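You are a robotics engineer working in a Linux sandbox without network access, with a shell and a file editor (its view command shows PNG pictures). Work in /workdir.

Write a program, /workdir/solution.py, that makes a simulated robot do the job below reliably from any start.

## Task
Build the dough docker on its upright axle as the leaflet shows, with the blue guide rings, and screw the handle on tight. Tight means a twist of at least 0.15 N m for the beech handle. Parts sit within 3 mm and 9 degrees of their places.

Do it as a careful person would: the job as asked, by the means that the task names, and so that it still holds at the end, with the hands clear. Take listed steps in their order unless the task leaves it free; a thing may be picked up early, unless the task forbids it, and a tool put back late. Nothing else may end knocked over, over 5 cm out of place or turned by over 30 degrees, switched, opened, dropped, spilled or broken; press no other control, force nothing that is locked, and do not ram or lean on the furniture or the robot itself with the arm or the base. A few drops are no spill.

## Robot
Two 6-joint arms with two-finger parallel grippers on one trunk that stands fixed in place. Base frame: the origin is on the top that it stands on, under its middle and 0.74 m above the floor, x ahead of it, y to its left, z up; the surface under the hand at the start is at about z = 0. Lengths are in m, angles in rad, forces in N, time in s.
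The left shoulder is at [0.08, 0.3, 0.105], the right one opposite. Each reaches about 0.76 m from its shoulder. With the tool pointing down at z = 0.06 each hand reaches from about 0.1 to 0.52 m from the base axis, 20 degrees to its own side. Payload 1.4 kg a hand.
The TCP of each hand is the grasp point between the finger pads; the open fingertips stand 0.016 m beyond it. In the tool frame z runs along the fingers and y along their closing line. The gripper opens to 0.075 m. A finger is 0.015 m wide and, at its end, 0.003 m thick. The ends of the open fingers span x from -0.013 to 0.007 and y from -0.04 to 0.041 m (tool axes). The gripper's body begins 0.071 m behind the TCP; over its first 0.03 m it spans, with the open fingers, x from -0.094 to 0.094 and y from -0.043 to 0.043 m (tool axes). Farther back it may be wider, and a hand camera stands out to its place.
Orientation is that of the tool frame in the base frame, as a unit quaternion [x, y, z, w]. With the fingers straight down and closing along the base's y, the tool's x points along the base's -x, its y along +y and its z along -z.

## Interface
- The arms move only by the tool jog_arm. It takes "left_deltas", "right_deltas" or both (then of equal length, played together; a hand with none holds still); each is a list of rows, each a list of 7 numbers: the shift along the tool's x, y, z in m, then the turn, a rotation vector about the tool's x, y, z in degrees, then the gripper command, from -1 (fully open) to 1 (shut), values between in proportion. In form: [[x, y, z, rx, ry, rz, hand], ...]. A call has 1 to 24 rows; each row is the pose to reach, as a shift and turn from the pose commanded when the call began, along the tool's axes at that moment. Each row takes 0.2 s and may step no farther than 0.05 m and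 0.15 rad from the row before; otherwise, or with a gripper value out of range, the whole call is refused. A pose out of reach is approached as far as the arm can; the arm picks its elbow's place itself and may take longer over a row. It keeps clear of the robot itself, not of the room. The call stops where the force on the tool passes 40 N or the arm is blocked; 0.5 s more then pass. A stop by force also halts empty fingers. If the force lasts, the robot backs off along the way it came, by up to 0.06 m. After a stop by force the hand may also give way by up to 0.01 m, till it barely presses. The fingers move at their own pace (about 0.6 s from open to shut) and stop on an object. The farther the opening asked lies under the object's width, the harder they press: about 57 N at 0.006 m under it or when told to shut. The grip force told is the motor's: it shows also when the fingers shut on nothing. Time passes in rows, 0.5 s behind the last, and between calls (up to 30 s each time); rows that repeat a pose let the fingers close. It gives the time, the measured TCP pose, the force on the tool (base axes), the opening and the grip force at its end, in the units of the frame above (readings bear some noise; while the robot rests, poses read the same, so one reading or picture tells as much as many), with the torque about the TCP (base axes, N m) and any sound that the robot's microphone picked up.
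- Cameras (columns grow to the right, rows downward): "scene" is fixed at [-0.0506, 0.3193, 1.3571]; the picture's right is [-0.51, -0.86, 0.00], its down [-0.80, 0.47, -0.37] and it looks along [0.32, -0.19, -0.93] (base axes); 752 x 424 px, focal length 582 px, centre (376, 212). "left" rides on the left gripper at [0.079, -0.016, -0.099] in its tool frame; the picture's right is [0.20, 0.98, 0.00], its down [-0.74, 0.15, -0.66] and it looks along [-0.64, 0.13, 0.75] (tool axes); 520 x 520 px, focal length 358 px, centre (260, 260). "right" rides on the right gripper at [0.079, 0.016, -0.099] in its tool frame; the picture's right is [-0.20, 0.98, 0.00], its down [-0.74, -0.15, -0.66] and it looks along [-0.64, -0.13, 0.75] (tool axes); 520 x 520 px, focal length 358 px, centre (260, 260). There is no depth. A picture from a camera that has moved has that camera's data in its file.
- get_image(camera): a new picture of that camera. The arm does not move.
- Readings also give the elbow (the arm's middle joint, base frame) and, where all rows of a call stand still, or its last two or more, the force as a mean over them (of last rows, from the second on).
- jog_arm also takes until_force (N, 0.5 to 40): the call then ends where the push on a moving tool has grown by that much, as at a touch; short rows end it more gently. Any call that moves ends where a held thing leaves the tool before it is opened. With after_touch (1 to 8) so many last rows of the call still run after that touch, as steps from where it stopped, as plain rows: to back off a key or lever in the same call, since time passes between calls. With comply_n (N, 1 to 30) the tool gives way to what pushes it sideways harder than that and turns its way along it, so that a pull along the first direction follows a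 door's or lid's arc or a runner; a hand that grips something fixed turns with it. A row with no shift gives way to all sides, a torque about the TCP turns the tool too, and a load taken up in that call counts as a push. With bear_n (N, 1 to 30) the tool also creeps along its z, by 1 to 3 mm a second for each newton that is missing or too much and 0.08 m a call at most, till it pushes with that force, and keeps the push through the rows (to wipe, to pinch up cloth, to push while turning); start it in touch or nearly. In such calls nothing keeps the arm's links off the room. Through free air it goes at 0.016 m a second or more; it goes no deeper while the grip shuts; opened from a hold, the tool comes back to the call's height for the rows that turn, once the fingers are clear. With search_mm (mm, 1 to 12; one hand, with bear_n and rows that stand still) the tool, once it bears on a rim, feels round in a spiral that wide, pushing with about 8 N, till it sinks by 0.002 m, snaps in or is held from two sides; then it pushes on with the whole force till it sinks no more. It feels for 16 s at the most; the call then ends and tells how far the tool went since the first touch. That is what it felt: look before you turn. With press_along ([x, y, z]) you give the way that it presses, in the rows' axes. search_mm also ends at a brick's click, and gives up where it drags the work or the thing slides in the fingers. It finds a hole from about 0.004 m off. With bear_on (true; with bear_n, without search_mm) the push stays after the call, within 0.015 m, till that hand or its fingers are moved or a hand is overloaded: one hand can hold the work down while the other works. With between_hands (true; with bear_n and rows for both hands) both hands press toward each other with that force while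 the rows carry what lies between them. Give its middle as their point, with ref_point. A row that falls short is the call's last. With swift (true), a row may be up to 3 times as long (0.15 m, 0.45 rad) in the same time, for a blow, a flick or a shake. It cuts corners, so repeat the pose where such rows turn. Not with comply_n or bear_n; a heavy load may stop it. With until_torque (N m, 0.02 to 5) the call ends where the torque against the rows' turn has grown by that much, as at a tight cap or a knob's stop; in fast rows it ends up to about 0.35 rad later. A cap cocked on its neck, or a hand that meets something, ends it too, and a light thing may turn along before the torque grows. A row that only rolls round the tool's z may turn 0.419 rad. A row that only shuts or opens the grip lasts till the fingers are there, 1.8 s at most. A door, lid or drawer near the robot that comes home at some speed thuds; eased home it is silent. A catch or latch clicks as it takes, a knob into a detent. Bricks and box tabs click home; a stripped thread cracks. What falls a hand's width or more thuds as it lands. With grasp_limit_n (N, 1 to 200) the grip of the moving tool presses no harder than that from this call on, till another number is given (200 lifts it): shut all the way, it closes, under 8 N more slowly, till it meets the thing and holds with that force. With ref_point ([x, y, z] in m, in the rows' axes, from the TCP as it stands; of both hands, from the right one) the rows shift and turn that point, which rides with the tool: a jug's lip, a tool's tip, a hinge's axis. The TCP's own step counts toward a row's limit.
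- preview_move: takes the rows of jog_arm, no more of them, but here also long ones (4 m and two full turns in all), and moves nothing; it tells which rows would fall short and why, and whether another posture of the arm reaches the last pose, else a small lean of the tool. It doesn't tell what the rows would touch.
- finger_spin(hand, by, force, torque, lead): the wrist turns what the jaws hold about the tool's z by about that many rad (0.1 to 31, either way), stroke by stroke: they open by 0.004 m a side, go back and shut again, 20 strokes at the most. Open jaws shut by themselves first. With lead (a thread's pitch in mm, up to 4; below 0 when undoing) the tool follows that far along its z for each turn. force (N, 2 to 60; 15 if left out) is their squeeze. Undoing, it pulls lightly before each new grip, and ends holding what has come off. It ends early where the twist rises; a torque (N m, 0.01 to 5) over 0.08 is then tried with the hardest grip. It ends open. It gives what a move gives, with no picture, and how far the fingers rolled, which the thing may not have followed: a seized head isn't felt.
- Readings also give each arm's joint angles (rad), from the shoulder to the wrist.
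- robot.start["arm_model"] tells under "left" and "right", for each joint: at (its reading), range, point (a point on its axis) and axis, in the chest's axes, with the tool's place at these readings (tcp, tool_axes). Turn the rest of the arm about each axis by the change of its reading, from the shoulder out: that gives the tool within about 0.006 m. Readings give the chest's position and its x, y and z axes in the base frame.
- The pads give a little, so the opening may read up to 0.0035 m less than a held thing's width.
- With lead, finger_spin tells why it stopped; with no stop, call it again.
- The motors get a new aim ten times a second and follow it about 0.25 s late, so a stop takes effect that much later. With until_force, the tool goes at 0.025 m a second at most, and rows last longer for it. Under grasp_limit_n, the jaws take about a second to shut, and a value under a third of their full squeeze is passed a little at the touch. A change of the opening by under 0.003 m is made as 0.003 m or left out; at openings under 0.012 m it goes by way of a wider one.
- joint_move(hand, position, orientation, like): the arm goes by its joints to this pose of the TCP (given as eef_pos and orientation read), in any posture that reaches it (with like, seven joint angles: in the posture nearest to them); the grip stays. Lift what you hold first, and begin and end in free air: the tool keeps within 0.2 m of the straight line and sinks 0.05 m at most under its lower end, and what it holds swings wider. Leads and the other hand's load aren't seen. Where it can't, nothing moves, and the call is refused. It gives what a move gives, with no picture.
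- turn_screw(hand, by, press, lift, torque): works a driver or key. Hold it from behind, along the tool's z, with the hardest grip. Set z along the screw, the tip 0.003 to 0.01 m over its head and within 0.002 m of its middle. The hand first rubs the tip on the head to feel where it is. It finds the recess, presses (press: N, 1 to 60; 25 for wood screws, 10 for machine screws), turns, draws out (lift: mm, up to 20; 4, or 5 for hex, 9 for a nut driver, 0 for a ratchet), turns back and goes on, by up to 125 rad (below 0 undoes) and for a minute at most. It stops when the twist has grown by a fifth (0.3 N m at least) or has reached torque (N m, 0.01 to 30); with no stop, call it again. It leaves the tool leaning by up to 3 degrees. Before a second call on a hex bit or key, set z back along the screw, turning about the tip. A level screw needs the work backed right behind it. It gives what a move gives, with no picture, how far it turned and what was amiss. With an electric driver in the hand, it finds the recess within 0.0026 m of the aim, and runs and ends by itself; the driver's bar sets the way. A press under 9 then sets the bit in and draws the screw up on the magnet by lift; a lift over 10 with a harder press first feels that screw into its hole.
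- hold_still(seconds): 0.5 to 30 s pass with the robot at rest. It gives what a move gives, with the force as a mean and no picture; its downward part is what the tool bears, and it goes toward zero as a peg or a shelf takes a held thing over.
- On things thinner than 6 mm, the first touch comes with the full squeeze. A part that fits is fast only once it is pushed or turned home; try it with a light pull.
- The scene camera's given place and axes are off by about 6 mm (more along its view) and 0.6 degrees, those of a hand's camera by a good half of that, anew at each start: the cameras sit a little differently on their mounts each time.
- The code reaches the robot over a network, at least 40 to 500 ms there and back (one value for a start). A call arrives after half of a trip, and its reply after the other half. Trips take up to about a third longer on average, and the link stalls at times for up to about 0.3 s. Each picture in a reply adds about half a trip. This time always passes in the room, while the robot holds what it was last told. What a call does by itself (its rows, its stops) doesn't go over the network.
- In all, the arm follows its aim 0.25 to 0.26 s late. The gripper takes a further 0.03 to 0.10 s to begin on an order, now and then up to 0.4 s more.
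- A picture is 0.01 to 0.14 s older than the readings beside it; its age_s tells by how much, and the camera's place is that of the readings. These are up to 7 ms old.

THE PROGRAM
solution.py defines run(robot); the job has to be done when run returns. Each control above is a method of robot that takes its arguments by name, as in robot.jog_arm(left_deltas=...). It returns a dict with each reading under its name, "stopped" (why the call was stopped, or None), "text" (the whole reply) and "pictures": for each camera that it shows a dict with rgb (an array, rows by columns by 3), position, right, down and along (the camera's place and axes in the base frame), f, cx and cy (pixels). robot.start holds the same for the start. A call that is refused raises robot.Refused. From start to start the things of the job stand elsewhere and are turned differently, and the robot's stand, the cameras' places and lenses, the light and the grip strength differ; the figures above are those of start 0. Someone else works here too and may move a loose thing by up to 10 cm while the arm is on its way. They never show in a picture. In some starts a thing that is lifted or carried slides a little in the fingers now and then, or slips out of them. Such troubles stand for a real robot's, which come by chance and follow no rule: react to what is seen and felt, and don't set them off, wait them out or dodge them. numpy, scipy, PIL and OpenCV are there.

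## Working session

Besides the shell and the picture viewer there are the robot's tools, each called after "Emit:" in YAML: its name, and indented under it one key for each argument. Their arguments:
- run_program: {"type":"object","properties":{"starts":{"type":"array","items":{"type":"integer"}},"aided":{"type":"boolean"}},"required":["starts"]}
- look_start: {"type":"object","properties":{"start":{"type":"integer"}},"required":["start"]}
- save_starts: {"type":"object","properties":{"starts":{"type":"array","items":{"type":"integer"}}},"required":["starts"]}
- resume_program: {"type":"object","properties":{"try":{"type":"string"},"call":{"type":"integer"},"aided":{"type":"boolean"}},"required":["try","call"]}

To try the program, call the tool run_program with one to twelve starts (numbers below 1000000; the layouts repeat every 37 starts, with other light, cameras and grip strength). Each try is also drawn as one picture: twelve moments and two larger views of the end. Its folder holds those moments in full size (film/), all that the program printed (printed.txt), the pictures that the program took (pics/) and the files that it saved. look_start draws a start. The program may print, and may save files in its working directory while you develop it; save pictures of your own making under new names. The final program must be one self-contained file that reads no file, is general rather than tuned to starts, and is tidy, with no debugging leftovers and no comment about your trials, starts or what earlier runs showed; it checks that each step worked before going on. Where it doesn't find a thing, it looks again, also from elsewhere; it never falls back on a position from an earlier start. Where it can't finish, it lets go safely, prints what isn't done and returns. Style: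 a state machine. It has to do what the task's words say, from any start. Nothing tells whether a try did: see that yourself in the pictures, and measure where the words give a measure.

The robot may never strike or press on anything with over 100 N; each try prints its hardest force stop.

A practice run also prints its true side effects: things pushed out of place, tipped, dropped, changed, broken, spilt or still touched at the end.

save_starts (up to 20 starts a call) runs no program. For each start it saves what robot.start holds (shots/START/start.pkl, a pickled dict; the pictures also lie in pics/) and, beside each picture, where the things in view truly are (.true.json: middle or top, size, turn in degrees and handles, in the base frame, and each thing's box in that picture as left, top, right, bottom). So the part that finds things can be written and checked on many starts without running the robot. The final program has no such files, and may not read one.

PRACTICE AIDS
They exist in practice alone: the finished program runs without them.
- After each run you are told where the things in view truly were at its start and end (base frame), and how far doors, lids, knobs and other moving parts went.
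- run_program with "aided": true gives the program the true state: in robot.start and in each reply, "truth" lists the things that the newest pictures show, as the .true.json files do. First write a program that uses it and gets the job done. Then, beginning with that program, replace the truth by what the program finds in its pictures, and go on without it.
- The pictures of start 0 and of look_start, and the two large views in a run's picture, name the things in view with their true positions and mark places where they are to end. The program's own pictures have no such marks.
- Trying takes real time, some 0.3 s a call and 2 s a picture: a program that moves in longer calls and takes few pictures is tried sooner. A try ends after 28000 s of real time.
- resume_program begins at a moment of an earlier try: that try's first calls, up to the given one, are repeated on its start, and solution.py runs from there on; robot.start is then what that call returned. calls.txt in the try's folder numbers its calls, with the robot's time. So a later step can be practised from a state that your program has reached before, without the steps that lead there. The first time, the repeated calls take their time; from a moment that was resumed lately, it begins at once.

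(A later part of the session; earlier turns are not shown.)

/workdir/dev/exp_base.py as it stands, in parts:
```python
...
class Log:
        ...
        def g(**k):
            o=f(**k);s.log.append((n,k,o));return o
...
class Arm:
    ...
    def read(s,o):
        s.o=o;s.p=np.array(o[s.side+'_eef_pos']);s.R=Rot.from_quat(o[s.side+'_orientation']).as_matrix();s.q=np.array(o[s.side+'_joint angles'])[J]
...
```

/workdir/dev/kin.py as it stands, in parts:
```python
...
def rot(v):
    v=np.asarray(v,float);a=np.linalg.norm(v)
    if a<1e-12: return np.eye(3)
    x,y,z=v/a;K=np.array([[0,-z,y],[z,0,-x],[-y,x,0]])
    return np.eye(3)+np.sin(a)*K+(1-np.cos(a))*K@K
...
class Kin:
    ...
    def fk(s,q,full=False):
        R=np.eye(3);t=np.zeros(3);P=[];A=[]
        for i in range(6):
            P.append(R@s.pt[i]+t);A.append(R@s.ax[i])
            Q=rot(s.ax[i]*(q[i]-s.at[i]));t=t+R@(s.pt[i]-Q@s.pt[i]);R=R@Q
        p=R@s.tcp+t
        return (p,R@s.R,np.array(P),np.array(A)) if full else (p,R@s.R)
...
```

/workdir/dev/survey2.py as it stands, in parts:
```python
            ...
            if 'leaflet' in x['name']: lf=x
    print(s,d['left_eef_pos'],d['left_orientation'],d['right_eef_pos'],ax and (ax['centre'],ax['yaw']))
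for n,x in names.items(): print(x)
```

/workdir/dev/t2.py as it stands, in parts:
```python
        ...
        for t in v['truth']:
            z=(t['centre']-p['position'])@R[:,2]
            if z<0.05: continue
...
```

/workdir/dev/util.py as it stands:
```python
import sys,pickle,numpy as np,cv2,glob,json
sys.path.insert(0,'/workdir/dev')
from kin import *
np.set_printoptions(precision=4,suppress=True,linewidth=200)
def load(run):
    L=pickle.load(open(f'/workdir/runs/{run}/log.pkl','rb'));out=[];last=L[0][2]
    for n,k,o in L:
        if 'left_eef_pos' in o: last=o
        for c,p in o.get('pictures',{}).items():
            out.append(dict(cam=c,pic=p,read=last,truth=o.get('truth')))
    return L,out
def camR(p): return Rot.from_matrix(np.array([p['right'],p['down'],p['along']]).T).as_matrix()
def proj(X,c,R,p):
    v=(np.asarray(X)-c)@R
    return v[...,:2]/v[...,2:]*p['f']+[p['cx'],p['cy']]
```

View /workdir/dev/a.png

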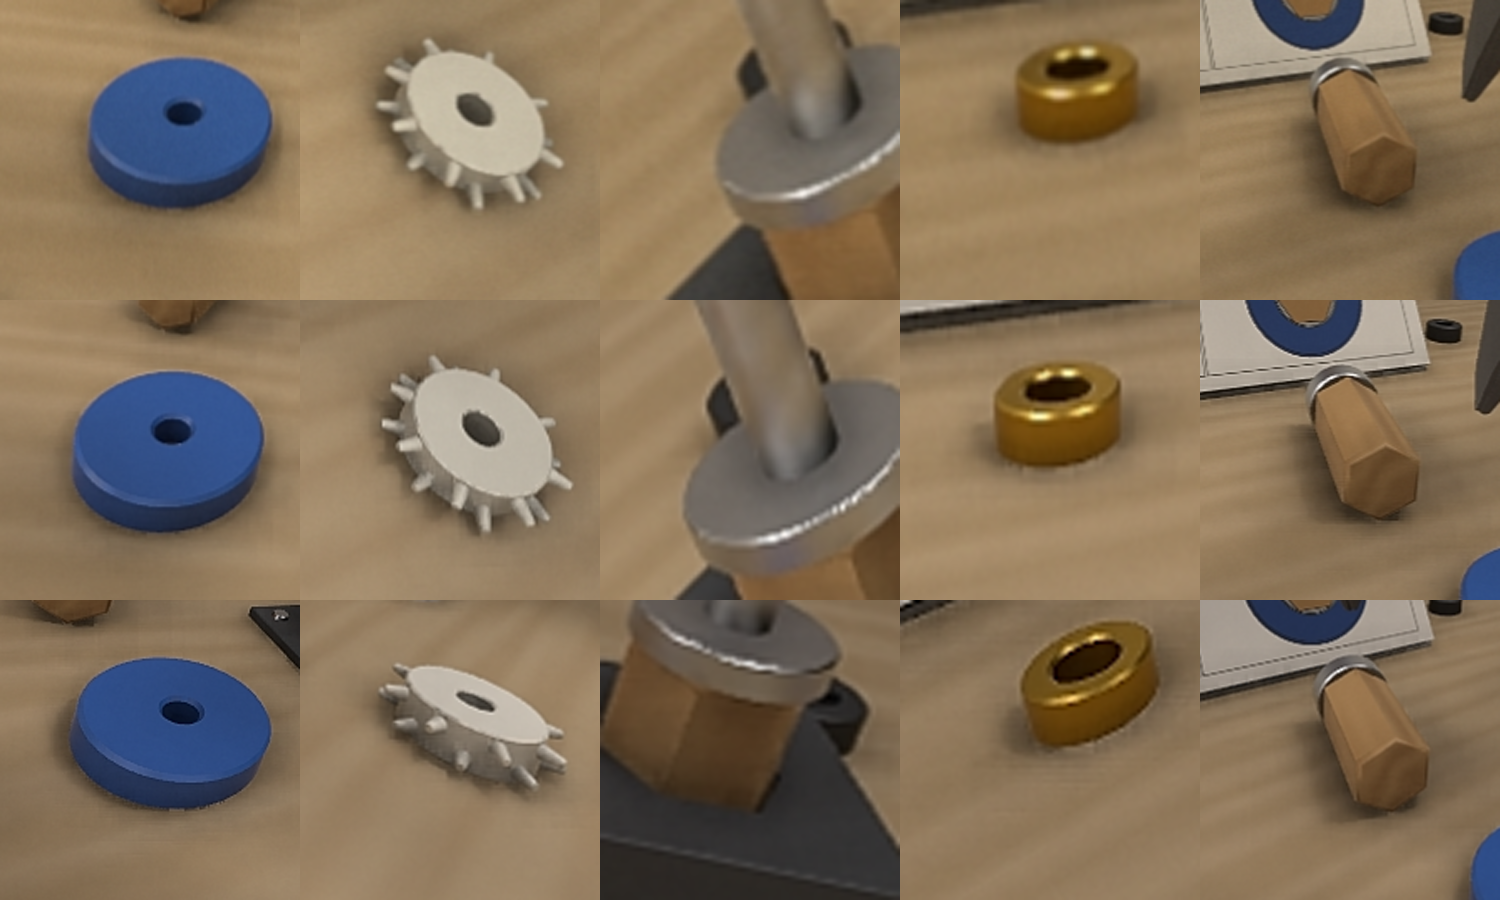

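```bash
cd /workdir/dev; cat > t3.py <<'E'
from util import *
S={}
tiles={}
for s in range(40):
    d=pickle.load(open(f'../shots/{s}/start.pkl','rb'))
    for c in ['scene','left','right']:
        im=d['pictures'][c]['rgb'].astype(np.float32)+4
        for t in json.load(open(f'../shots/{s}/pics/000_{c}.true.json'))['things']:
            if 'box' not in t: continue
            n=t['name'];b=t['box'];w=b[2]-b[0];h=b[3]-b[1]
            if min(b)<8 or b[2]>im.shape[1]-8 or b[3]>im.shape[0]-8 or (c!='scene' and b[3]>200) or 'leaf' in n or 'pot' in n or 'caddy' in n: continue
            m=max(4,w//4)
            out=im[max(0,b[1]-m):b[3]+m,max(0,b[0]-m):b[2]+m];ring=np.vstack([out[0],out[-1],out[:,0],out[:,-1]]);bg=np.median(ring,0)
            fg=np.median(im[b[1]+h//4:b[3]-h//4,b[0]+w//4:b[2]-w//4].reshape(-1,3),0)
            l=np.log(fg/bg);lb=np.log(bg)
            S.setdefault(n,[]).append([l.mean(),l[0]-l[2],l[1]-(l[0]+l[2])/2]);S.setdefault('table',[]).append([lb.mean(),lb[0]-lb[2],lb[1]-(lb[0]+lb[2])/2])
            if c=='scene':
                r=int(max(w,h)*0.8)+3
                tiles.setdefault(n,[]).append(cv2.resize(cv2.getRectSubPix(d['pictures'][c]['rgb'],(2*r,2*r),((b[0]+b[2])/2,(b[1]+b[3])/2)),(72,72),interpolation=cv2.INTER_CUBIC)[:,:,::-1])
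for n,x in S.items():
    print(n,len(x),[np.percentile(np.array(x)[:,i],[2,10,50,90,98]).round(2).tolist() for i in range(3)])
rows=[]
for n in ['brass collar','beech handle']:
    T=(tiles[n]*2)[:40];rows+=[np.hstack(T[:20]),np.hstack(T[20:])]
for n in ['black spacer','white studded wheel']: rows.append(np.hstack(tiles[n][::5][:20]))
cv2.imwrite('a.png',np.vstack(rows))
E
python3 t3.py
```

```text
blue guide ring 78 [[-0.44, -0.4, -0.35, -0.29, -0.24], [-1.45, -1.39, -1.32, -1.14, -1.06], [-0.13, -0.12, -0.1, -0.08, -0.06]]
table 522 [[4.47, 4.64, 4.87, 5.05, 5.15], [0.29, 0.36, 0.44, 0.52, 0.56], [0.02, 0.03, 0.04, 0.06, 0.07]]
white studded wheel 160 [[0.22, 0.35, 0.4, 0.45, 0.52], [-0.35, -0.33, -0.31, -0.29, -0.2], [-0.05, -0.04, -0.03, -0.02, -0.01]]
black spacer 125 [[-1.49, -1.18, -0.89, -0.71, -0.63], [-0.35, -0.32, -0.26, -0.16, -0.05], [-0.07, -0.06, -0.04, -0.01, 0.01]]
beech handle 40 [[-0.2, -0.19, -0.07, 0.07, 0.09], [0.06, 0.11, 0.18, 0.25, 0.28], [-0.02, -0.01, 0.01, 0.03, 0.04]]
red guide ring 65 [[-0.76, -0.65, -0.55, -0.47, 0.1], [-0.17, 0.58, 0.83, 0.9, 1.18], [-0.56, -0.55, -0.52, -0.42, -0.14]]
brass collar 42 [[-1.47, -1.01, -0.7, -0.5, -0.43], [0.29, 0.32, 0.54, 1.29, 2.16], [0.08, 0.1, 0.16, 0.45, 0.8]]
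docker axle 12 [[-0.3, -0.26, -0.16, 0.36, 0.42], [-0.22, -0.19, -0.11, 0.23, 0.25], [-0.04, -0.04, -0.02, 0.03, 0.04]]
```

View /workdir/dev/a.png

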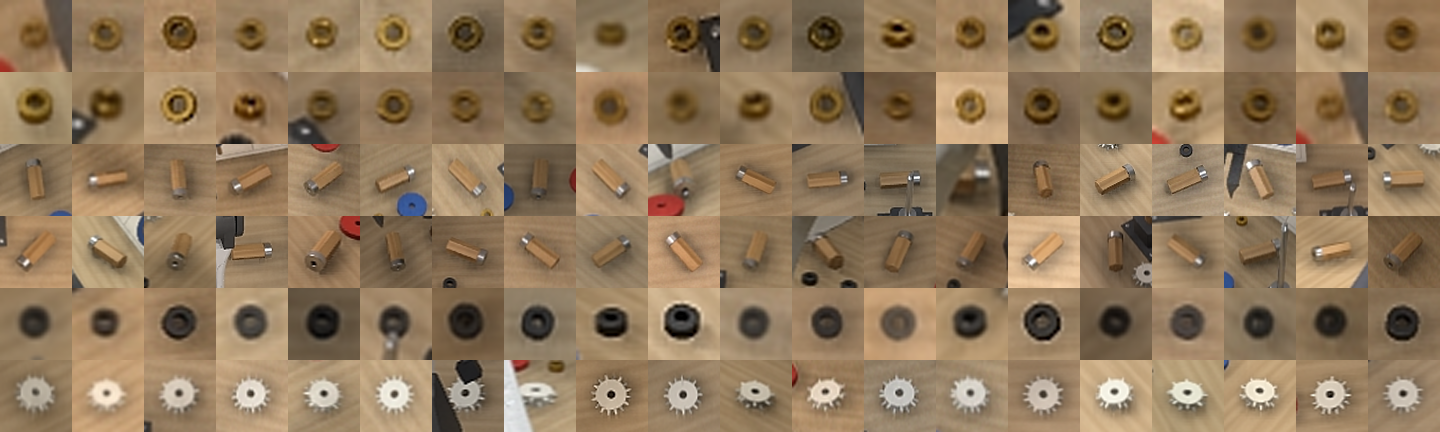

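```bash
cd /workdir/dev; cat > vis0.py <<'E'
from util import *
from scipy.optimize import least_squares
DIM={'blue':(0.028,0.011,0.001),'red':(0.030,0.011,0.001),'wheel':(0.020,0.014,0),'spacer':(0.012,0.011,0.001),'collar':(0.0105,0.010,0.001)}
FEAT={'blue':(-1,0,1),'red':(1,-1.3,0),'wheel':(-0.3,0,1.3),'spacer':(-1,-0.3,0),'collar':(0.7,0.5,-1.9)}
def kind(n):
    for k in DIM:
        if k in n: return k
TH=np.linspace(0,2*np.pi,72,endpoint=False);CIRC=np.c_[np.cos(TH),np.sin(TH),0*TH]
def finger_mask():
    m=np.zeros((520,520),np.uint8)
    cv2.fillPoly(m,[np.array([[150,185],[175,185],[125,440],[320,410],[340,220],[372,220],[520,400],[520,520],[0,520],[0,315]])],1);return m
FM=finger_mask()
def contour(k,X,c,R,p,dim=None):
    r,h,ch=dim or DIM[k]
    if k=='wheel':
        P=np.vstack([CIRC*r,CIRC[::3]*0.0055])+[0,0,h/2];N=np.vstack([CIRC,-CIRC[::3]])
        T=np.cross([0,0,1],N);u=proj(P+X,c,R,p);t=proj(P+X+T*1e-4,c,R,p)-u;n=np.c_[t[:,1],-t[:,0]];n/=np.linalg.norm(n,axis=1)[:,None]
        n*=np.sign((n*(proj(P+X+N*1e-4,c,R,p)-u)).sum(1))[:,None]
        return P,n
    P=np.vstack([CIRC*(r-ch)+[0,0,h/2],CIRC*r+[0,0,h/2-ch],CIRC*r-[0,0,h/2-ch],CIRC*(r-ch)-[0,0,h/2]])
    u=proj(P+X,c,R,p);i=cv2.convexHull(u.astype(np.float32),returnPoints=False)[:,0];i=np.r_[i,i[0]]
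    s=np.r_[0,np.cumsum(np.linalg.norm(np.diff(u[i],axis=0),axis=1))];ss=np.linspace(0,s[-1],64,endpoint=False)
    P=np.stack([np.interp(ss,s,P[i,j]) for j in range(3)],1);u=proj(P+X,c,R,p)
    t=np.roll(u,-1,0)-np.roll(u,1,0);n=np.c_[t[:,1],-t[:,0]];n/=np.linalg.norm(n,axis=1)[:,None]
    return P,n*np.sign(((u-u.mean(0))*n).sum())
def edges(F,u,n,w):
    s=np.arange(-w-1,w+1.01,0.5);g=(u[:,None]+n[:,None]*s[None,:,None]).astype(np.float32)-0.5
    v=cv2.remap(F,g[...,0],g[...,1],cv2.INTER_CUBIC,borderMode=cv2.BORDER_REPLICATE)
    d=v[:,:-2]-v[:,2:];s=s[1:-1];j=np.clip(np.argmax(d*np.exp(-0.5*(s/w)**2),1),1,len(s)-2);i=np.arange(len(u))
    a,b,c=d[i,j-1],d[i,j],d[i,j+1];off=np.clip(0.5*(a-c)/np.minimum(a-2*b+c,-1e-6),-1,1)
    return s[j]+off*0.5,b
def fit(k,F,X,c,R,p,dim=None):
    X=np.array(X,float)
    for w in (5,3,2,2,2):
        P,n=contour(k,X,c,R,p,dim);u=proj(P+X,c,R,p)
        ui=np.clip(u.astype(int),0,519);ok=(u>2).all(1)&(u<517).all(1)&(FM[ui[:,1],ui[:,0]]==0)
        if ok.mean()<0.85: return None
        e,st=edges(F,u,n,w);Jm=np.stack([((proj(P+X+d*1e-5,c,R,p)-u)*n).sum(1)/1e-5 for d in np.eye(3)],1)
        w0=ok*np.clip(st/max(np.median(st),1),0,1.3)**2;W=w0
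        for _ in range(5):
            d=np.linalg.solve(Jm.T@(Jm*W[:,None])+np.eye(3)*1e2,Jm.T@(W*e));r=e-Jm@d;W=w0/(1+(r/(0.2*w))**2)
        X+=d
    return X,np.mean(np.abs(r)<0.7),np.median(np.abs(r)),np.median(st)
def coarse(k,F,X,c,R,p,rng=32):
    P,n=contour(k,X,c,R,p);u=proj(P+X,c,R,p)
    gx=cv2.Sobel(cv2.GaussianBlur(F,(0,0),1.3),-1,1,0);gy=cv2.Sobel(cv2.GaussianBlur(F,(0,0),1.3),-1,0,1)
    gx=np.pad(gx*(1-FM),100);gy=np.pad(gy*(1-FM),100);S=0
    for (x,y),(a,b) in zip(np.round(u).astype(int)+100,n):
        if min(x,y)<rng or max(x,y)>719-rng: return None
        S=S+np.tanh(-(a*gx[y-rng:y+rng+1,x-rng:x+rng+1]+b*gy[y-rng:y+rng+1,x-rng:x+rng+1])/60)
    j,i=np.unravel_index(np.argmax(S),S.shape);z=(X-c)@R[:,2]
    return X+R@[(i-rng)*z/p['f'],(j-rng)*z/p['f'],0]
if __name__=='__main__':
  for run in sys.argv[1:]:
    L,V=load(run);V=[v for v in V if v['cam']=='left'];T={}
    for v in V:
        for t in v['truth']:
            if kind(t['name']): T[tuple(t['centre'])]=kind(t['name'])
    out=[]
    for v in V:
        p=v['pic'];R=camR(p);c=p['position'];im=p['rgb'].astype(np.float32);obs=[]
        for X,k in T.items():
            X=np.array(X);X[2]=DIM[k][1]/2
            if (X-c)@R[:,2]<0.05: continue
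            u=proj(X,c,R,p)
            if u.min()<0 or u.max()>520: continue
            F=im@np.float32(FEAT[k]);Y=coarse(k,F,X,c,R,p)
            r=Y is not None and fit(k,F,Y,c,R,p)
            if r and r[1]>0.7 and abs(np.linalg.norm(r[0]-c)/np.linalg.norm(X-c)-1)<0.15: obs.append((k,X,proj(r[0],c,R,p),np.linalg.norm(r[0]-c),r[2]))
        out.append(dict(obs=obs,c=c,R=R,q=np.array(v['read']['left_joint angles'])[J],p=np.array(v['read']['left_eef_pos']),Rt=Rot.from_quat(v['read']['left_orientation']).as_matrix(),F=v['read']['left_force']))
    print(run,[len(o['obs']) for o in out])
    pickle.dump((L[0][2],out),open(f'obs_{run}.pkl','wb'))
E
time python3 vis0.py 006_start0 006_start37 006_start74
cat > t4.py <<'E'
from util import *
from scipy.optimize import least_squares
P={'f':357.8,'cx':260,'cy':260}
for run in ['006_start0','006_start37','006_start74']:
    st,out=pickle.load(open(f'obs_{run}.pkl','rb'));rat={};print(run)
    for n,o in enumerate(out):
        if len(o['obs'])<6: continue
        X=np.array([x[1] for x in o['obs']]);U=np.array([x[2] for x in o['obs']])
        f=lambda x:(proj(X,o['c']+x[:3],rot(x[3:])@o['R'],P)-U).ravel()
        s=least_squares(f,np.zeros(6),loss='cauchy',f_scale=0.7,x_scale=0.01);x=s.x
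        dR=rot(x[3:]);tcp=o['c']+x[:3]+dR@(o['p']-o['c'])-o['p']
        if n<16: print(n,len(X),'cam',(x[:3]*1e3).round(1),'tcp',(tcp*1e3).round(1),'rot(tool)',np.degrees(o['Rt'].T@x[3:]).round(2),'res',np.median(np.abs(s.fun)).round(2),o['q'].round(1))
        for k,Y,u,d,e in o['obs']: rat.setdefault(k,[]).append((d/np.linalg.norm(Y-o['c']-x[:3]),e))
    print({k:(np.median(v,0).round(3),np.std(v,0)[0].round(3)) for k,v in rat.items()})
E
python3 t4.py
```

```text
006_start0 [1, 4, 5, 4, 5, 3, 4, 3, 4, 3, 3, 3, 4, 5, 6, 3, 5, 3, 4, 4, 6, 4, 3, 5, 5, 4, 8, 3, 3, 5, 4, 4, 5, 4, 4, 3, 2, 7, 4, 6, 4, 5, 4, 6, 4, 4, 4, 5, 5, 2, 6, 2, 4, 3, 4, 4, 6, 4, 4, 5, 6, 6, 3, 4, 3, 5, 4, 4, 5, 4, 4]
006_start37 [1, 4, 5, 4, 5, 4, 4, 5, 3, 3, 3, 3, 4, 5, 6, 4, 5, 3, 4, 4, 6, 4, 3, 5, 6, 4, 8, 3, 3, 5, 4, 4, 5, 4, 4, 3, 1, 6, 4, 6, 4, 4, 4, 6, 4, 4, 4, 5, 5, 2, 6, 2, 4, 3, 4, 4, 6, 4, 4, 5, 6, 6, 3, 4, 3, 5, 4, 5, 5, 4, 4]
006_start74 [1, 5, 8, 7, 5, 6, 6, 6, 4, 6, 3, 7, 7, 7, 7, 2, 6, 5, 2, 4, 2, 5, 3, 3, 3, 6, 5, 1, 5, 4, 6, 5, 7, 3, 4, 4, 3, 3, 3, 4, 5, 4, 5, 5, 4, 3, 5, 4, 4, 3, 5, 4, 3, 5, 5, 5, 4, 2, 5, 4, 7, 7, 4, 4, 4, 5, 5, 5, 2, 3, 5]
006_start0
14 6 cam [ 0.1  4.2 -2.4] tcp [-0.9  5.3 -5.7] rot(tool) [0.14 1.68 0.25] res 0.11 [ 0.7 -0.3  2.   1.   1.6 -0.3]
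{'blue': (array([1.007, 0.22 ]), np.float64(0.004)), 'spacer': (array([1.018, 0.085]), np.float64(0.007)), 'wheel': (array([0.966, 0.321]), np.float64(0.009)), 'collar': (array([1.006, 0.118]), np.float64(0.007)), 'red': (array([1.009, 0.185]), np.float64(0.008))}
006_start37
14 6 cam [ 6.3  1.4 -5.1] tcp [ 4.8  1.1 -7.3] rot(tool) [0.63 0.93 0.39] res 0.18 [ 0.7 -0.3  2.   1.   1.6 -0.3]
{'blue': (array([1.006, 0.142]), np.float64(0.004)), 'spacer': (array([1.001, 0.092]), np.float64(0.005)), 'wheel': (array([0.97 , 0.219]), np.float64(0.01)), 'red': (array([1.007, 0.134]), np.float64(0.004)), 'collar': (array([0.994, 0.107]), np.float64(0.006))}
006_start74
2 8 cam [ 1.5  1.3 -2.9] tcp [ 0.3  1.1 -4.2] rot(tool) [ 0.89  0.43 -0.19] res 0.13 [-0.1 -0.5  2.1  1.3  1.3 -1.1]
3 7 cam [-0.6  2.3 -4. ] tcp [-0.9  2.7 -5.4] rot(tool) [ 0.41  0.59 -0.39] res 0.12 [-0.1 -0.5  2.   1.2  1.2 -0.9]
5 6 cam [ 1.   4.6 -2.3] tcp [ 0.6  5.5 -4.5] rot(tool) [ 0.09  1.05 -0.42] res 0.12 [ 0.3 -0.2  1.7  1.2  1.2 -0.5]
6 6 cam [ 1.3  4.9 -1.6] tcp [ 0.8  5.9 -4. ] rot(tool) [ 0.34  1.12 -0.39] res 0.09 [ 0.3 -0.2  1.7  1.2  1.3 -0.7]
7 6 cam [ 2.   6.3 -1. ] tcp [ 1.3  7.8 -3.2] rot(tool) [-0.37  1.25  0.01] res 0.13 [ 0.7  0.   1.4  1.4  1.5 -0.1]
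9 6 cam [ 0.1  6.8 -4.1] tcp [-0.3  8.4 -5.7] rot(tool) [-1.02  0.87  0.22] res 0.1 [ 0.8 -0.1  1.4  1.4  1.6  0.4]
11 7 cam [ 2.6  8.3 -3.5] tcp [ 2.3  9.2 -5. ] rot(tool) [-1.07  0.93  1.03] res 0.21 [ 1.2 -0.3  1.7  1.3  2.   0.6]
12 7 cam [ 0.5  7.4 -5.8] tcp [ 0.3  8.7 -7.3] rot(tool) [-1.2   0.83  0.59] res 0.13 [ 1.  -0.2  1.5  1.3  1.6  0.5]
13 7 cam [ 1.1  6.4 -2.1] tcp [ 0.4  7.7 -4.2] rot(tool) [-0.63  1.22  0.47] res 0.12 [ 0.9 -0.   1.5  1.3  1.6  0.1]
14 7 cam [ 1.1  5.7 -1.5] tcp [ 0.3  7.  -3.6] rot(tool) [-0.38  1.23  0.38] res 0.18 [ 0.7 -0.1  1.5  1.4  1.6 -0.1]
{'blue': (array([1.005, 0.186]), np.float64(0.004)), 'wheel': (array([0.969, 0.256]), np.float64(0.008)), 'collar': (array([0.994, 0.103]), np.float64(0.006)), 'red': (array([1.003, 0.152]), np.float64(0.004)), 'spacer': (array([0.997, 0.106]), np.float64(0.028))}
real	0m9.402s
user	0m8.627s
sys	0m0.912s
```

```bash
cd /workdir/dev; cat > t5.py <<'E'
from util import *
from scipy.optimize import least_squares
P={'f':357.8,'cx':260,'cy':260}
def rots(ax,ang):
    x,y,z=ax;K=np.array([[0,-z,y],[z,0,-x],[-y,x,0]])
    return np.eye(3)+np.sin(ang)[:,None,None]*K+(1-np.cos(ang))[:,None,None]*(K@K)
def fkn(k,Q):
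    n=len(Q);R=np.tile(np.eye(3),(n,1,1));t=np.zeros((n,3));Pp=[];A=[]
    for i in range(6):
        Pp.append(R@k.pt[i]+t);A.append(R@k.ax[i]);M=rots(k.ax[i],Q[:,i]-k.at[i]);t=t+np.einsum('nij,nj->ni',R,k.pt[i]-M@k.pt[i]);R=R@M
    return R@k.tcp+t,R@k.R,np.stack(Pp,1),np.stack(A,1)
def grav(p,R,Pp,A):
    ms=[(1.3,(Pp[:,1]+Pp[:,2])/2,2),(1.0,(Pp[:,2]+Pp[:,3])/2,3),(0.45,Pp[:,3]*0.3+Pp[:,4]*0.7,4),(0.4,Pp[:,5],5),(0.7,p-0.1*R[:,:,2],6)]
    T=np.zeros((len(p),6))
    for m,c,n in ms:
        for j in range(n): T[:,j]+=(np.cross(c-Pp[:,j],[0,0,-9.8*m])*A[:,j]).sum(1)
    return T
for run in sys.argv[1:]:
    st,out=pickle.load(open(f'obs_{run}.pkl','rb'));k=Kin(st,'left')
    Q=np.array([o['q'] for o in out]);p0,R0,Pp,A=fkn(k,Q);T=grav(p0,R0,Pp,A)
    pr=np.array([o['p'] for o in out]);Rr=np.array([o['Rt'] for o in out])
    print(run,'fk vs read',np.abs(p0-pr).max(0)*1e3,'torque sd',T.std(0),T.mean(0))
    mc=np.mean([o['Rt'].T@(o['c']-o['p']) for o in out],0);mR=Rot.from_matrix([o['Rt'].T@o['R'] for o in out]).mean().as_matrix()
    print(mc,np.std([o['Rt'].T@(o['c']-o['p']) for o in out],0))
    dirn=np.sign(np.diff(Q,axis=0,prepend=Q[:1]))
    keys=sorted({tuple(x[1]) for o in out for x in o['obs']});X0=np.array(keys)
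    I=np.array([n for n,o in enumerate(out) for x in o['obs']]);Lk=np.array([keys.index(tuple(x[1])) for o in out for x in o['obs']]);U=np.array([x[2] for o in out for x in o['obs']])
    D=np.array([x[3]/dict(blue=1.006,red=1.006,wheel=0.969,spacer=1.005,collar=0.998)[x[0]] for o in out for x in o['obs']])
    blocks=dict(off=(6,0.03),mount=(3,0.004),mrot=(3,0.006),flex=(6,0.02),play=(6,0.01),gsign=(6,0.01),base=(6,0.005),sin=(12,0.02),lm=(len(keys)*2,0.0003))
    for use in (['off'],['off','flex'],['off','flex','play'],['off','flex','gsign'],['off','flex','play','gsign'],['off','flex','play','base'],['off','flex','play','sin']):
        use=use+['mount','mrot','lm'];sig=np.concatenate([[blocks[b][1]]*blocks[b][0] for b in use])
        def un(x):
            d={b:np.zeros(v[0]) for b,v in blocks.items()};i=0
            for b in use: d[b]=(x*sig)[i:i+blocks[b][0]];i+=blocks[b][0]
            return d
        def f(x):
            d=un(x);dq=d['off']+d['flex']*T+d['play']*dirn+d['gsign']*np.tanh(T/0.05)+d['sin'][:6]*np.sin(Q-Q.mean(0))+d['sin'][6:]*(np.cos(Q-Q.mean(0))-1)
            p,R,_,_=fkn(k,Q+dq);dR=R@R0.transpose(0,2,1);p=p-p0+pr;R=dR@Rr
            B=rot(d['base'][3:]);p=(p-k.pt[0])@B.T+k.pt[0]+d['base'][:3];R=B@R
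            c=p+R@(mc+d['mount']);Rc=R@rot(d['mrot'])@mR
            X=X0+np.c_[d['lm'].reshape(-1,2),np.zeros(len(X0))]
            v=np.einsum('ni,nij->nj',X[Lk]-c[I],Rc[I]);e=v[:,:2]/v[:,2:]*357.8+260-U
            return np.r_[e.ravel()/0.4,(np.linalg.norm(v,axis=1)/D-1)/0.01,x]
        s=least_squares(f,np.zeros(len(sig)),loss='soft_l1');e=s.fun[:2*len(U)]*0.4;d=un(s.x)
        print(use[:-3],'cost %.0f'%s.cost,'med %.2f p90 %.2f'%(np.median(abs(e)),np.percentile(abs(e),90)))
        if 'play' in use and len(use)<8 : print('    ',{b:(np.degrees(d[b]) if b not in('mount','base') else d[b]*1e3).round(2).tolist() for b in use[:-1]})
E
python3 t5.py 006_start0 006_start37 006_start74
```

```text
006_start0 fk vs read [0.8648 0.7345 0.7231] torque sd [0.     1.4507 0.2915 0.2132 0.0793 0.0423] [0.     4.2444 5.3902 0.5862 0.0003 0.0007]
[ 0.0785 -0.0172 -0.0992] [0.0004 0.0003 0.0002]
['off'] cost 851 med 0.44 p90 1.25
['off', 'flex'] cost 814 med 0.41 p90 1.27
['off', 'flex', 'play'] cost 579 med 0.30 p90 0.86
     {'off': [-0.54, 0.38, -0.92, 1.45, -0.03, -0.06], 'flex': [-0.0, -0.02, 0.14, 0.08, 0.41, 0.34], 'play': [-0.12, -0.01, -0.0, -0.0, -0.06, -0.06], 'mount': [2.71, -0.26, -0.19], 'mrot': [-0.18, 0.27, -0.01]}
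['off', 'flex', 'gsign'] cost 812 med 0.41 p90 1.24
['off', 'flex', 'play', 'gsign'] cost 578 med 0.31 p90 0.85
     {'off': [-0.54, 0.34, -0.84, 1.44, -0.03, -0.06], 'flex': [-0.0, -0.02, 0.14, 0.07, 0.62, 2.03], 'play': [-0.12, -0.01, -0.01, -0.01, -0.06, -0.06], 'gsign': [-0.0, 0.04, -0.08, 0.02, -0.02, -0.12], 'mount': [2.78, -0.24, -0.16], 'mrot': [-0.18, 0.25, -0.01]}
['off', 'flex', 'play', 'base'] cost 369 med 0.26 p90 0.70
     {'off': [-0.13, -0.06, -0.26, 1.49, -0.07, -0.01], 'flex': [-0.0, 0.01, 0.09, -0.01, 0.44, 0.35], 'play': [-0.12, -0.01, -0.01, -0.01, -0.06, -0.05], 'base': [6.76, -0.62, -3.79, 1.8, -7.79, 0.1], 'mount': [1.64, 0.2, -1.69], 'mrot': [-0.1, 0.37, 0.03]}
['off', 'flex', 'play', 'sin'] cost 524 med 0.32 p90 0.81
     {'off': [-0.53, -0.29, -0.38, 1.04, -0.04, -0.05], 'flex': [0.0, 0.21, 0.05, 0.11, 0.56, -0.26], 'play': [-0.12, -0.01, -0.01, -0.01, -0.06, -0.06], 'sin': [-0.34, -2.09, -0.1, 0.16, 0.03, -0.17, -0.27, -0.01, 0.22, -0.4, 0.22, -0.04], 'mount': [2.18, -0.41, -0.75], 'mrot': [-0.21, 0.32, 0.0]}
006_start37 fk vs read [0.5984 0.5632 0.665 ] torque sd [0.     1.451  0.2916 0.2131 0.0796 0.0425] [ 0.      4.2569  5.3901  0.5863 -0.      0.0009]
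[ 0.08   -0.0165 -0.1002] [0.0003 0.0006 0.0003]
['off'] cost 868 med 0.48 p90 1.27
['off', 'flex'] cost 834 med 0.48 p90 1.28
['off', 'flex', 'play'] cost 541 med 0.29 p90 0.84
     {'off': [-0.53, 0.26, -0.66, 1.41, 0.02, -0.3], 'flex': [-0.0, 0.0, 0.1, 0.19, 0.3, 0.38], 'play': [-0.13, -0.03, 0.0, -0.0, -0.07, -0.06], 'mount': [-1.28, 2.21, 5.84], 'mrot': [0.3, -0.51, -0.07]}
['off', 'flex', 'gsign'] cost 828 med 0.48 p90 1.28
['off', 'flex', 'play', 'gsign'] cost 535 med 0.27 p90 0.83
     {'off': [-0.52, 0.26, -0.67, 1.35, 0.03, -0.29], 'flex': [0.0, 0.0, 0.11, 0.15, -0.02, -0.08], 'play': [-0.13, -0.03, -0.0, -0.01, -0.06, -0.06], 'gsign': [0.0, 0.03, -0.07, 0.1, 0.04, 0.04], 'mount': [-1.21, 2.29, 5.83], 'mrot': [0.3, -0.51, -0.06]}
['off', 'flex', 'play', 'base'] cost 291 med 0.24 p90 0.69
     {'off': [-0.02, -0.29, 0.13, 1.41, -0.01, -0.28], 'flex': [-0.0, 0.03, 0.04, 0.12, 0.3, 0.27], 'play': [-0.13, -0.03, -0.0, -0.01, -0.06, -0.05], 'base': [7.58, -1.12, -2.75, 2.68, -4.61, 0.45], 'mount': [-1.86, 2.53, 4.43], 'mrot': [0.37, -0.46, -0.06]}
['off', 'flex', 'play', 'sin'] cost 442 med 0.30 p90 0.83
     {'off': [-0.48, 0.08, -1.03, 0.9, -0.03, -0.32], 'flex': [0.0, 0.12, 0.16, 0.26, 0.93, -1.62], 'play': [-0.13, -0.03, -0.0, -0.01, -0.06, -0.04], 'sin': [-0.48, -1.23, -0.17, 0.2, 0.2, -0.42, -0.35, -0.4, 0.3, -0.69, -0.08, -0.05], 'mount': [-1.91, 2.22, 5.92], 'mrot': [0.29, -0.29, -0.03]}
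006_start74 fk vs read [0.5906 0.4208 0.8427] torque sd [0.     1.2035 0.3061 0.2056 0.0723 0.0397] [0.     3.4286 5.4526 0.557  0.0132 0.007 ]
[ 0.0799 -0.0162 -0.1   ] [0.0003 0.0004 0.0003]
['off'] cost 1174 med 0.54 p90 1.48
['off', 'flex'] cost 1102 med 0.50 p90 1.41
['off', 'flex', 'play'] cost 790 med 0.33 p90 1.01
     {'off': [-0.6, 0.28, -0.54, 1.32, -0.11, -0.33], 'flex': [0.0, -0.02, 0.09, 0.25, 0.77, 0.01], 'play': [-0.13, -0.02, 0.01, 0.0, -0.05, -0.03], 'mount': [2.68, 1.01, 1.97], 'mrot': [-0.41, -0.15, -0.01]}
['off', 'flex', 'gsign'] cost 1102 med 0.50 p90 1.42
['off', 'flex', 'play', 'gsign'] cost 786 med 0.33 p90 1.03
     {'off': [-0.6, 0.25, -0.51, 1.33, -0.11, -0.34], 'flex': [-0.0, -0.02, 0.09, 0.24, 1.28, -0.24], 'play': [-0.14, -0.02, 0.01, 0.0, -0.05, -0.03], 'gsign': [-0.0, 0.03, -0.05, 0.01, -0.05, 0.02], 'mount': [2.68, 0.92, 2.08], 'mrot': [-0.42, -0.16, -0.02]}
['off', 'flex', 'play', 'base'] cost 591 med 0.29 p90 0.84
     {'off': [-0.14, -0.12, 0.38, 1.18, -0.1, -0.35], 'flex': [0.0, 0.03, 0.02, 0.2, 0.63, -0.3], 'play': [-0.12, -0.03, 0.0, -0.0, -0.05, -0.02], 'base': [7.77, -0.81, -2.04, -0.7, -6.44, -0.07], 'mount': [2.23, 1.32, -0.29], 'mrot': [-0.3, 0.0, -0.08]}
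['off', 'flex', 'play', 'sin'] cost 693 med 0.34 p90 1.00
     {'off': [-0.43, 0.54, -1.52, 0.81, -0.15, -0.37], 'flex': [0.0, 0.03, 0.2, 0.39, 1.67, -2.38], 'play': [-0.12, -0.03, 0.01, 0.0, -0.05, -0.01], 'sin': [-0.69, -0.47, -0.05, 0.29, 0.34, -0.64, -0.28, 1.62, -0.53, 0.21, -0.32, -0.09], 'mount': [2.87, 1.43, 2.11], 'mrot': [-0.37, 0.18, -0.04]}
```

```bash
cd /workdir/dev; cat > t6.py <<'E'
from util import *
for run in ['006_start0','006_start37','006_start74']:
    st,out=pickle.load(open(f'obs_{run}.pkl','rb'));k=Kin(st,'left')
    A=np.vstack([np.c_[o['Rt'],np.eye(3)] for o in out]);b=np.concatenate([o['c']-o['p'] for o in out])
    x=np.linalg.lstsq(A,b,rcond=None)[0];print(run,x*1e3,(A@x-b).reshape(-1,3).std(0)*1e3)
    r=Rot.from_matrix([o['Rt'].T@o['R'] for o in out]);m=r.mean();print(m.as_matrix().T.round(4).tolist(),np.degrees((r*m.inv()).as_rotvec().std(0)))
    e=np.array([k.fk(o['q'])[0]-o['p'] for o in out]);print('fk-read',e.mean(0)*1e3,e.std(0)*1e3)
    print(np.array([o['Rt'].T@(o['c']-o['p']) for o in out[:8]])*1e3)
# finger tips in start pictures
rows=[]
for c in ['left','right']:
  ims=[]
  for s in range(0,12):
    d=pickle.load(open(f'../shots/{s}/start.pkl','rb'));p=d['pictures'][c]
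    Rt=Rot.from_quat(d[c+'_orientation']).as_matrix()
    if s<5: print(c,Rt.T@(p['position']-d[c+'_eef_pos'])*1e3,(Rt.T@camR(p))[:,2])
    ims.append(p['rgb'][160:270,120:400,::-1])
  rows+=[np.hstack(ims[:4]),np.hstack(ims[4:8])]
cv2.imwrite('a.png',np.vstack(rows))
E
python3 t6.py
```

```text
006_start0 [ 78.8988 -16.3977 -99.5527  -0.1275  -1.0262  -0.0563] [0.2246 0.2153 0.2254]
[[0.204, 0.979, -0.0001], [-0.7392, 0.154, -0.6557], [-0.6419, 0.1338, 0.755]] [0.0675 0.0634 0.0595]
fk-read [ 0.005   0.0578 -0.04  ] [0.23   0.2349 0.2846]
[[ 79.5028 -17.2012 -99.5954]
 [ 78.0045 -17.4358 -99.1302]
 [ 78.4142 -17.0196 -99.2482]
 [ 78.7749 -17.3623 -99.0536]
 [ 78.9316 -17.3077 -99.0195]
 [ 78.1815 -16.8591 -99.3322]
 [ 78.3379 -16.9264 -99.0444]
 [ 78.3918 -16.8491 -99.2615]]
006_start37 [ 78.9585 -16.4418 -99.4191  -1.0489   0.9207   0.1562] [0.2421 0.2415 0.2017]
[[0.2041, 0.979, -0.0003], [-0.7389, 0.1538, -0.656], [-0.6422, 0.1341, 0.7547]] [0.0658 0.0558 0.0643]
fk-read [-0.0046 -0.0723  0.1424] [0.1935 0.2187 0.2657]
[[  80.1028  -15.5012  -99.5972]
 [  80.0795  -16.768  -100.229 ]
 [  79.7172  -15.4299 -100.2648]
 [  79.8978  -16.0866 -100.3606]
 [  80.0064  -16.1668 -100.242 ]
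 [  80.4685  -16.2433 -100.3215]
 [  80.1754  -16.8739  -99.9108]
 [  79.7728  -16.759  -100.3905]]
006_start74 [ 78.942  -16.3115 -99.8323  -0.614    0.7582  -0.3355] [0.2479 0.2619 0.2476]
[[0.2037, 0.979, 0.0002], [-0.7374, 0.1536, -0.6578], [-0.644, 0.1339, 0.7532]] [0.0777 0.0674 0.0853]
fk-read [0.1052 0.0146 0.1146] [0.2147 0.1744 0.3146]
[[  79.5026  -15.8015  -99.5736]
 [  79.6734  -16.4873 -100.3803]
 [  79.8932  -16.6567  -99.9213]
 [  79.5149  -16.4174  -99.9853]
 [  79.8078  -16.5872  -99.7445]
 [  80.122   -16.1474 -100.034 ]
 [  79.7482  -16.5481 -100.0892]
 [  80.1796  -16.2126  -99.7511]]
left [ 79.5028 -17.2012 -99.5954] [-0.6413  0.1333  0.7556]
left [ 77.8459 -17.6496 -99.6075] [-0.6432  0.133   0.7541]
left [ 78.1012 -16.335  -99.5012] [-0.6433  0.1328  0.754 ]
left [ 78.1362 -16.9465 -99.4097] [-0.6443  0.1315  0.7534]
left [ 79.9014 -15.4006 -99.5006] [-0.6428  0.1317  0.7546]
right [ 79.2769  16.0919 -99.1199] [-0.6418 -0.1337  0.7552]
right [ 79.1018  15.8004 -98.9314] [-0.6427 -0.134   0.7543]
right [ 79.0615  15.8887 -98.8845] [-0.6434 -0.1326  0.7539]
right [ 78.9604  16.1891 -98.7329] [-0.6439 -0.1335  0.7534]
right [ 78.5931  16.698  -98.6081] [-0.643  -0.1347  0.7539]
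```

View /workdir/dev/a.png

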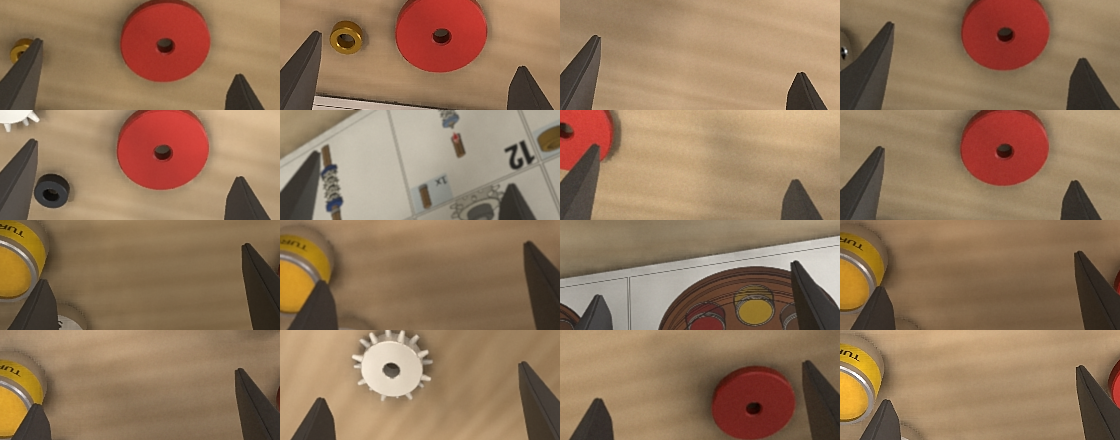

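```bash
cd /workdir/dev; python3 - <<'E'
s=open('t5.py').read()
head=s[:s.index('for run in sys.argv')]
open('fk2.py','w').write(head)
E
cat > t7.py <<'E'
from fk2 import *
import copy
MC=np.array([78.93,-16.38,-99.6])*1e-3;MR=Rot.from_matrix(np.array([[0.204,0.979,0],[-0.7385,0.1538,-0.6565],[-0.6427,0.1339,0.7543]]).T).as_matrix()
for run in sys.argv[1:]:
    st,out=pickle.load(open(f'obs_{run}.pkl','rb'));k=Kin(st,'left')
    Q=np.array([o['q'] for o in out]);p0,R0,Pp,A=fkn(k,Q);T=grav(p0,R0,Pp,A)
    Rr=np.array([o['R']@MR.T for o in out]);pr=np.array([o['c'] for o in out])-Rr@MC
    dirn=np.clip(np.diff(Q,axis=0,prepend=Q[:1])/0.01,-1,1)
    keys=sorted({tuple(x[1]) for o in out for x in o['obs']});X0=np.array(keys)
    I=np.array([n for n,o in enumerate(out) for x in o['obs']]);Lk=np.array([keys.index(tuple(x[1])) for o in out for x in o['obs']]);U=np.array([x[2] for o in out for x in o['obs']])
    D=np.array([x[3]/dict(blue=1.006,red=1.006,wheel=0.969,spacer=1.005,collar=0.998)[x[0]] for o in out for x in o['obs']])
    blocks=dict(off=(6,0.03),mount=(3,0.003),mrot=(3,0.005),flex=(6,0.02),play=(6,0.01),shift=(3,0.005),tilt=(2,0.01),link=(12,0.003),sin=(12,0.02),scale=(6,0.02),f=(1,0.01),k1=(1,0.02),lm=(len(keys)*2,0.0003))
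    b0=['off','flex','play'];print(run)
    for ex in ([],['shift'],['shift','tilt'],['link'],['shift','link'],['shift','sin'],['shift','scale'],['shift','f','k1']):
        use=b0+ex+['mount','mrot','lm'];sig=np.concatenate([[blocks[b][1]]*blocks[b][0] for b in use])
        def un(x):
            d={b:np.zeros(v[0]) for b,v in blocks.items()};i=0
            for b in use: d[b]=(x*sig)[i:i+blocks[b][0]];i+=blocks[b][0]
            return d
        def f(x):
            d=un(x);dq=d['off']+d['flex']*T+d['play']*dirn+d['sin'][:6]*np.sin(Q-Q.mean(0))+d['sin'][6:]*(np.cos(Q-Q.mean(0))-1)+d['scale']*(Q-Q.mean(0))
            k2=copy.copy(k);k2.pt=k.pt.copy()
            k2.pt[2:]+=np.cumsum(d['link'].reshape(4,3),0);k2.tcp=k.tcp+d['link'].reshape(4,3).sum(0)
            p,R,_,_=fkn(k2,Q+dq);dR=R@R0.transpose(0,2,1);p=p-p0+pr;R=dR@Rr
            B=rot([*d['tilt'],0]);p=(p-k.pt[0])@B.T+k.pt[0]+d['shift'];R=B@R
            c=p+R@(MC+d['mount']);Rc=R@rot(d['mrot'])@MR
            X=X0+np.c_[d['lm'].reshape(-1,2),np.zeros(len(X0))]
            v=np.einsum('ni,nij->nj',X[Lk]-c[I],Rc[I]);w=v[:,:2]/v[:,2:];e=w*357.8*(1+d['f']+d['k1']*(w**2).sum(1,keepdims=True))+260-U
            return np.r_[e.ravel()/0.4,(np.linalg.norm(v,axis=1)/D-1)/0.01,x]
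        s=least_squares(f,np.zeros(len(sig)),loss='soft_l1');e=s.fun[:2*len(U)]*0.4;d=un(s.x)
        print(ex,'cost %.0f'%s.cost,'med %.2f p90 %.2f'%(np.median(abs(e)),np.percentile(abs(e),90)),{b:(np.degrees(d[b]) if b not in('mount','shift','link','f','k1') else d[b]*1e3).round(2).tolist() for b in (use[:-1] if ex==['shift'] else ex if ex[-1:] in(['k1'],['tilt'],['link']) else [])})
E
python3 t7.py 006_start0 006_start37 006_start74
```

```text
006_start0
[] cost 571 med 0.26 p90 0.82 {}
['shift'] cost 411 med 0.26 p90 0.70 {'off': [0.01, -0.15, -0.05, 1.3, -0.06, 0.04], 'flex': [0.0, 0.03, 0.07, 0.12, 0.55, 0.18], 'play': [-0.14, -0.03, -0.01, 0.0, -0.05, -0.06], 'shift': [8.27, 1.29, -0.29], 'mount': [2.27, -1.21, -0.56], 'mrot': [-0.19, 0.35, 0.07]}
['shift', 'tilt'] cost 333 med 0.21 p90 0.65 {'shift': [7.02, 0.32, -3.11], 'tilt': [0.07, -0.58]}
['link'] cost 559 med 0.26 p90 0.77 {'link': [0.54, 0.18, 1.05, 1.86, 0.17, 0.8, -0.2, 0.18, -0.06, -0.21, -0.74, -0.28]}
['shift', 'link'] cost 406 med 0.26 p90 0.70 {'shift': [8.31, 1.33, 1.58], 'link': [-0.23, 0.08, 0.29, 0.47, 0.07, 0.43, -0.55, 0.08, -1.78, -0.53, -0.67, 0.04]}
['shift', 'sin'] cost 390 med 0.25 p90 0.68 {}
['shift', 'scale'] cost 408 med 0.25 p90 0.70 {}
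['shift', 'f', 'k1'] cost 410 med 0.25 p90 0.70 {'shift': [8.39, 1.19, -0.55], 'f': [0.4], 'k1': [1.89]}
006_start37
[] cost 549 med 0.22 p90 0.70 {}
['shift'] cost 252 med 0.20 p90 0.59 {'off': [0.11, -0.31, 0.44, 1.24, -0.05, -0.21], 'flex': [0.0, 0.03, 0.02, 0.11, 0.41, -0.11], 'play': [-0.15, -0.02, -0.01, -0.01, -0.06, -0.04], 'shift': [10.21, -0.85, -1.11], 'mount': [-0.55, 1.84, 3.48], 'mrot': [0.27, -0.42, -0.03]}
['shift', 'tilt'] cost 206 med 0.18 p90 0.46 {'shift': [9.26, -1.72, -3.13], 'tilt': [0.07, -0.41]}
['link'] cost 531 med 0.21 p90 0.69 {'link': [0.18, 0.18, 0.87, 2.07, 0.17, 0.55, -0.01, 0.18, 0.48, -0.05, -0.6, -3.93]}
['shift', 'link'] cost 248 med 0.20 p90 0.57 {'shift': [10.23, -0.91, 0.56], 'link': [-0.63, 0.02, -0.01, 0.08, 0.01, 0.25, -0.26, 0.02, -1.53, -0.26, -0.06, -2.17]}
['shift', 'sin'] cost 234 med 0.19 p90 0.53 {}
['shift', 'scale'] cost 249 med 0.20 p90 0.58 {}
['shift', 'f', 'k1'] cost 249 med 0.20 p90 0.59 {'shift': [10.0, -0.67, -0.82], 'f': [-1.85], 'k1': [-1.1]}
006_start74
[] cost 673 med 0.23 p90 0.70 {}
['shift'] cost 447 med 0.21 p90 0.57 {'off': [-0.05, -0.17, 0.39, 1.26, -0.08, -0.25], 'flex': [0.0, 0.03, -0.0, 0.21, 0.92, -0.51], 'play': [-0.16, -0.03, -0.02, -0.02, -0.04, -0.03], 'shift': [8.77, -1.15, -1.13], 'mount': [3.52, 1.05, -0.8], 'mrot': [-0.41, -0.11, -0.02]}
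['shift', 'tilt'] cost 416 med 0.18 p90 0.49 {'shift': [8.04, -1.61, -1.75], 'tilt': [0.14, -0.26]}
['link'] cost 658 med 0.23 p90 0.69 {'link': [0.51, -0.04, 1.33, 1.7, -0.05, 0.57, -0.26, -0.03, -0.52, -0.27, -0.58, -1.28]}
['shift', 'link'] cost 442 med 0.20 p90 0.56 {'shift': [9.2, -0.98, 1.01], 'link': [-0.34, -0.08, 0.29, -0.5, -0.08, 0.22, -0.21, -0.08, -1.89, -0.19, -0.28, -0.17]}
['shift', 'sin'] cost 417 med 0.18 p90 0.51 {}
['shift', 'scale'] cost 435 med 0.20 p90 0.54 {}
['shift', 'f', 'k1'] cost 440 med 0.21 p90 0.57 {'shift': [8.39, -1.05, -0.88], 'f': [-2.67], 'k1': [-2.57]}
```

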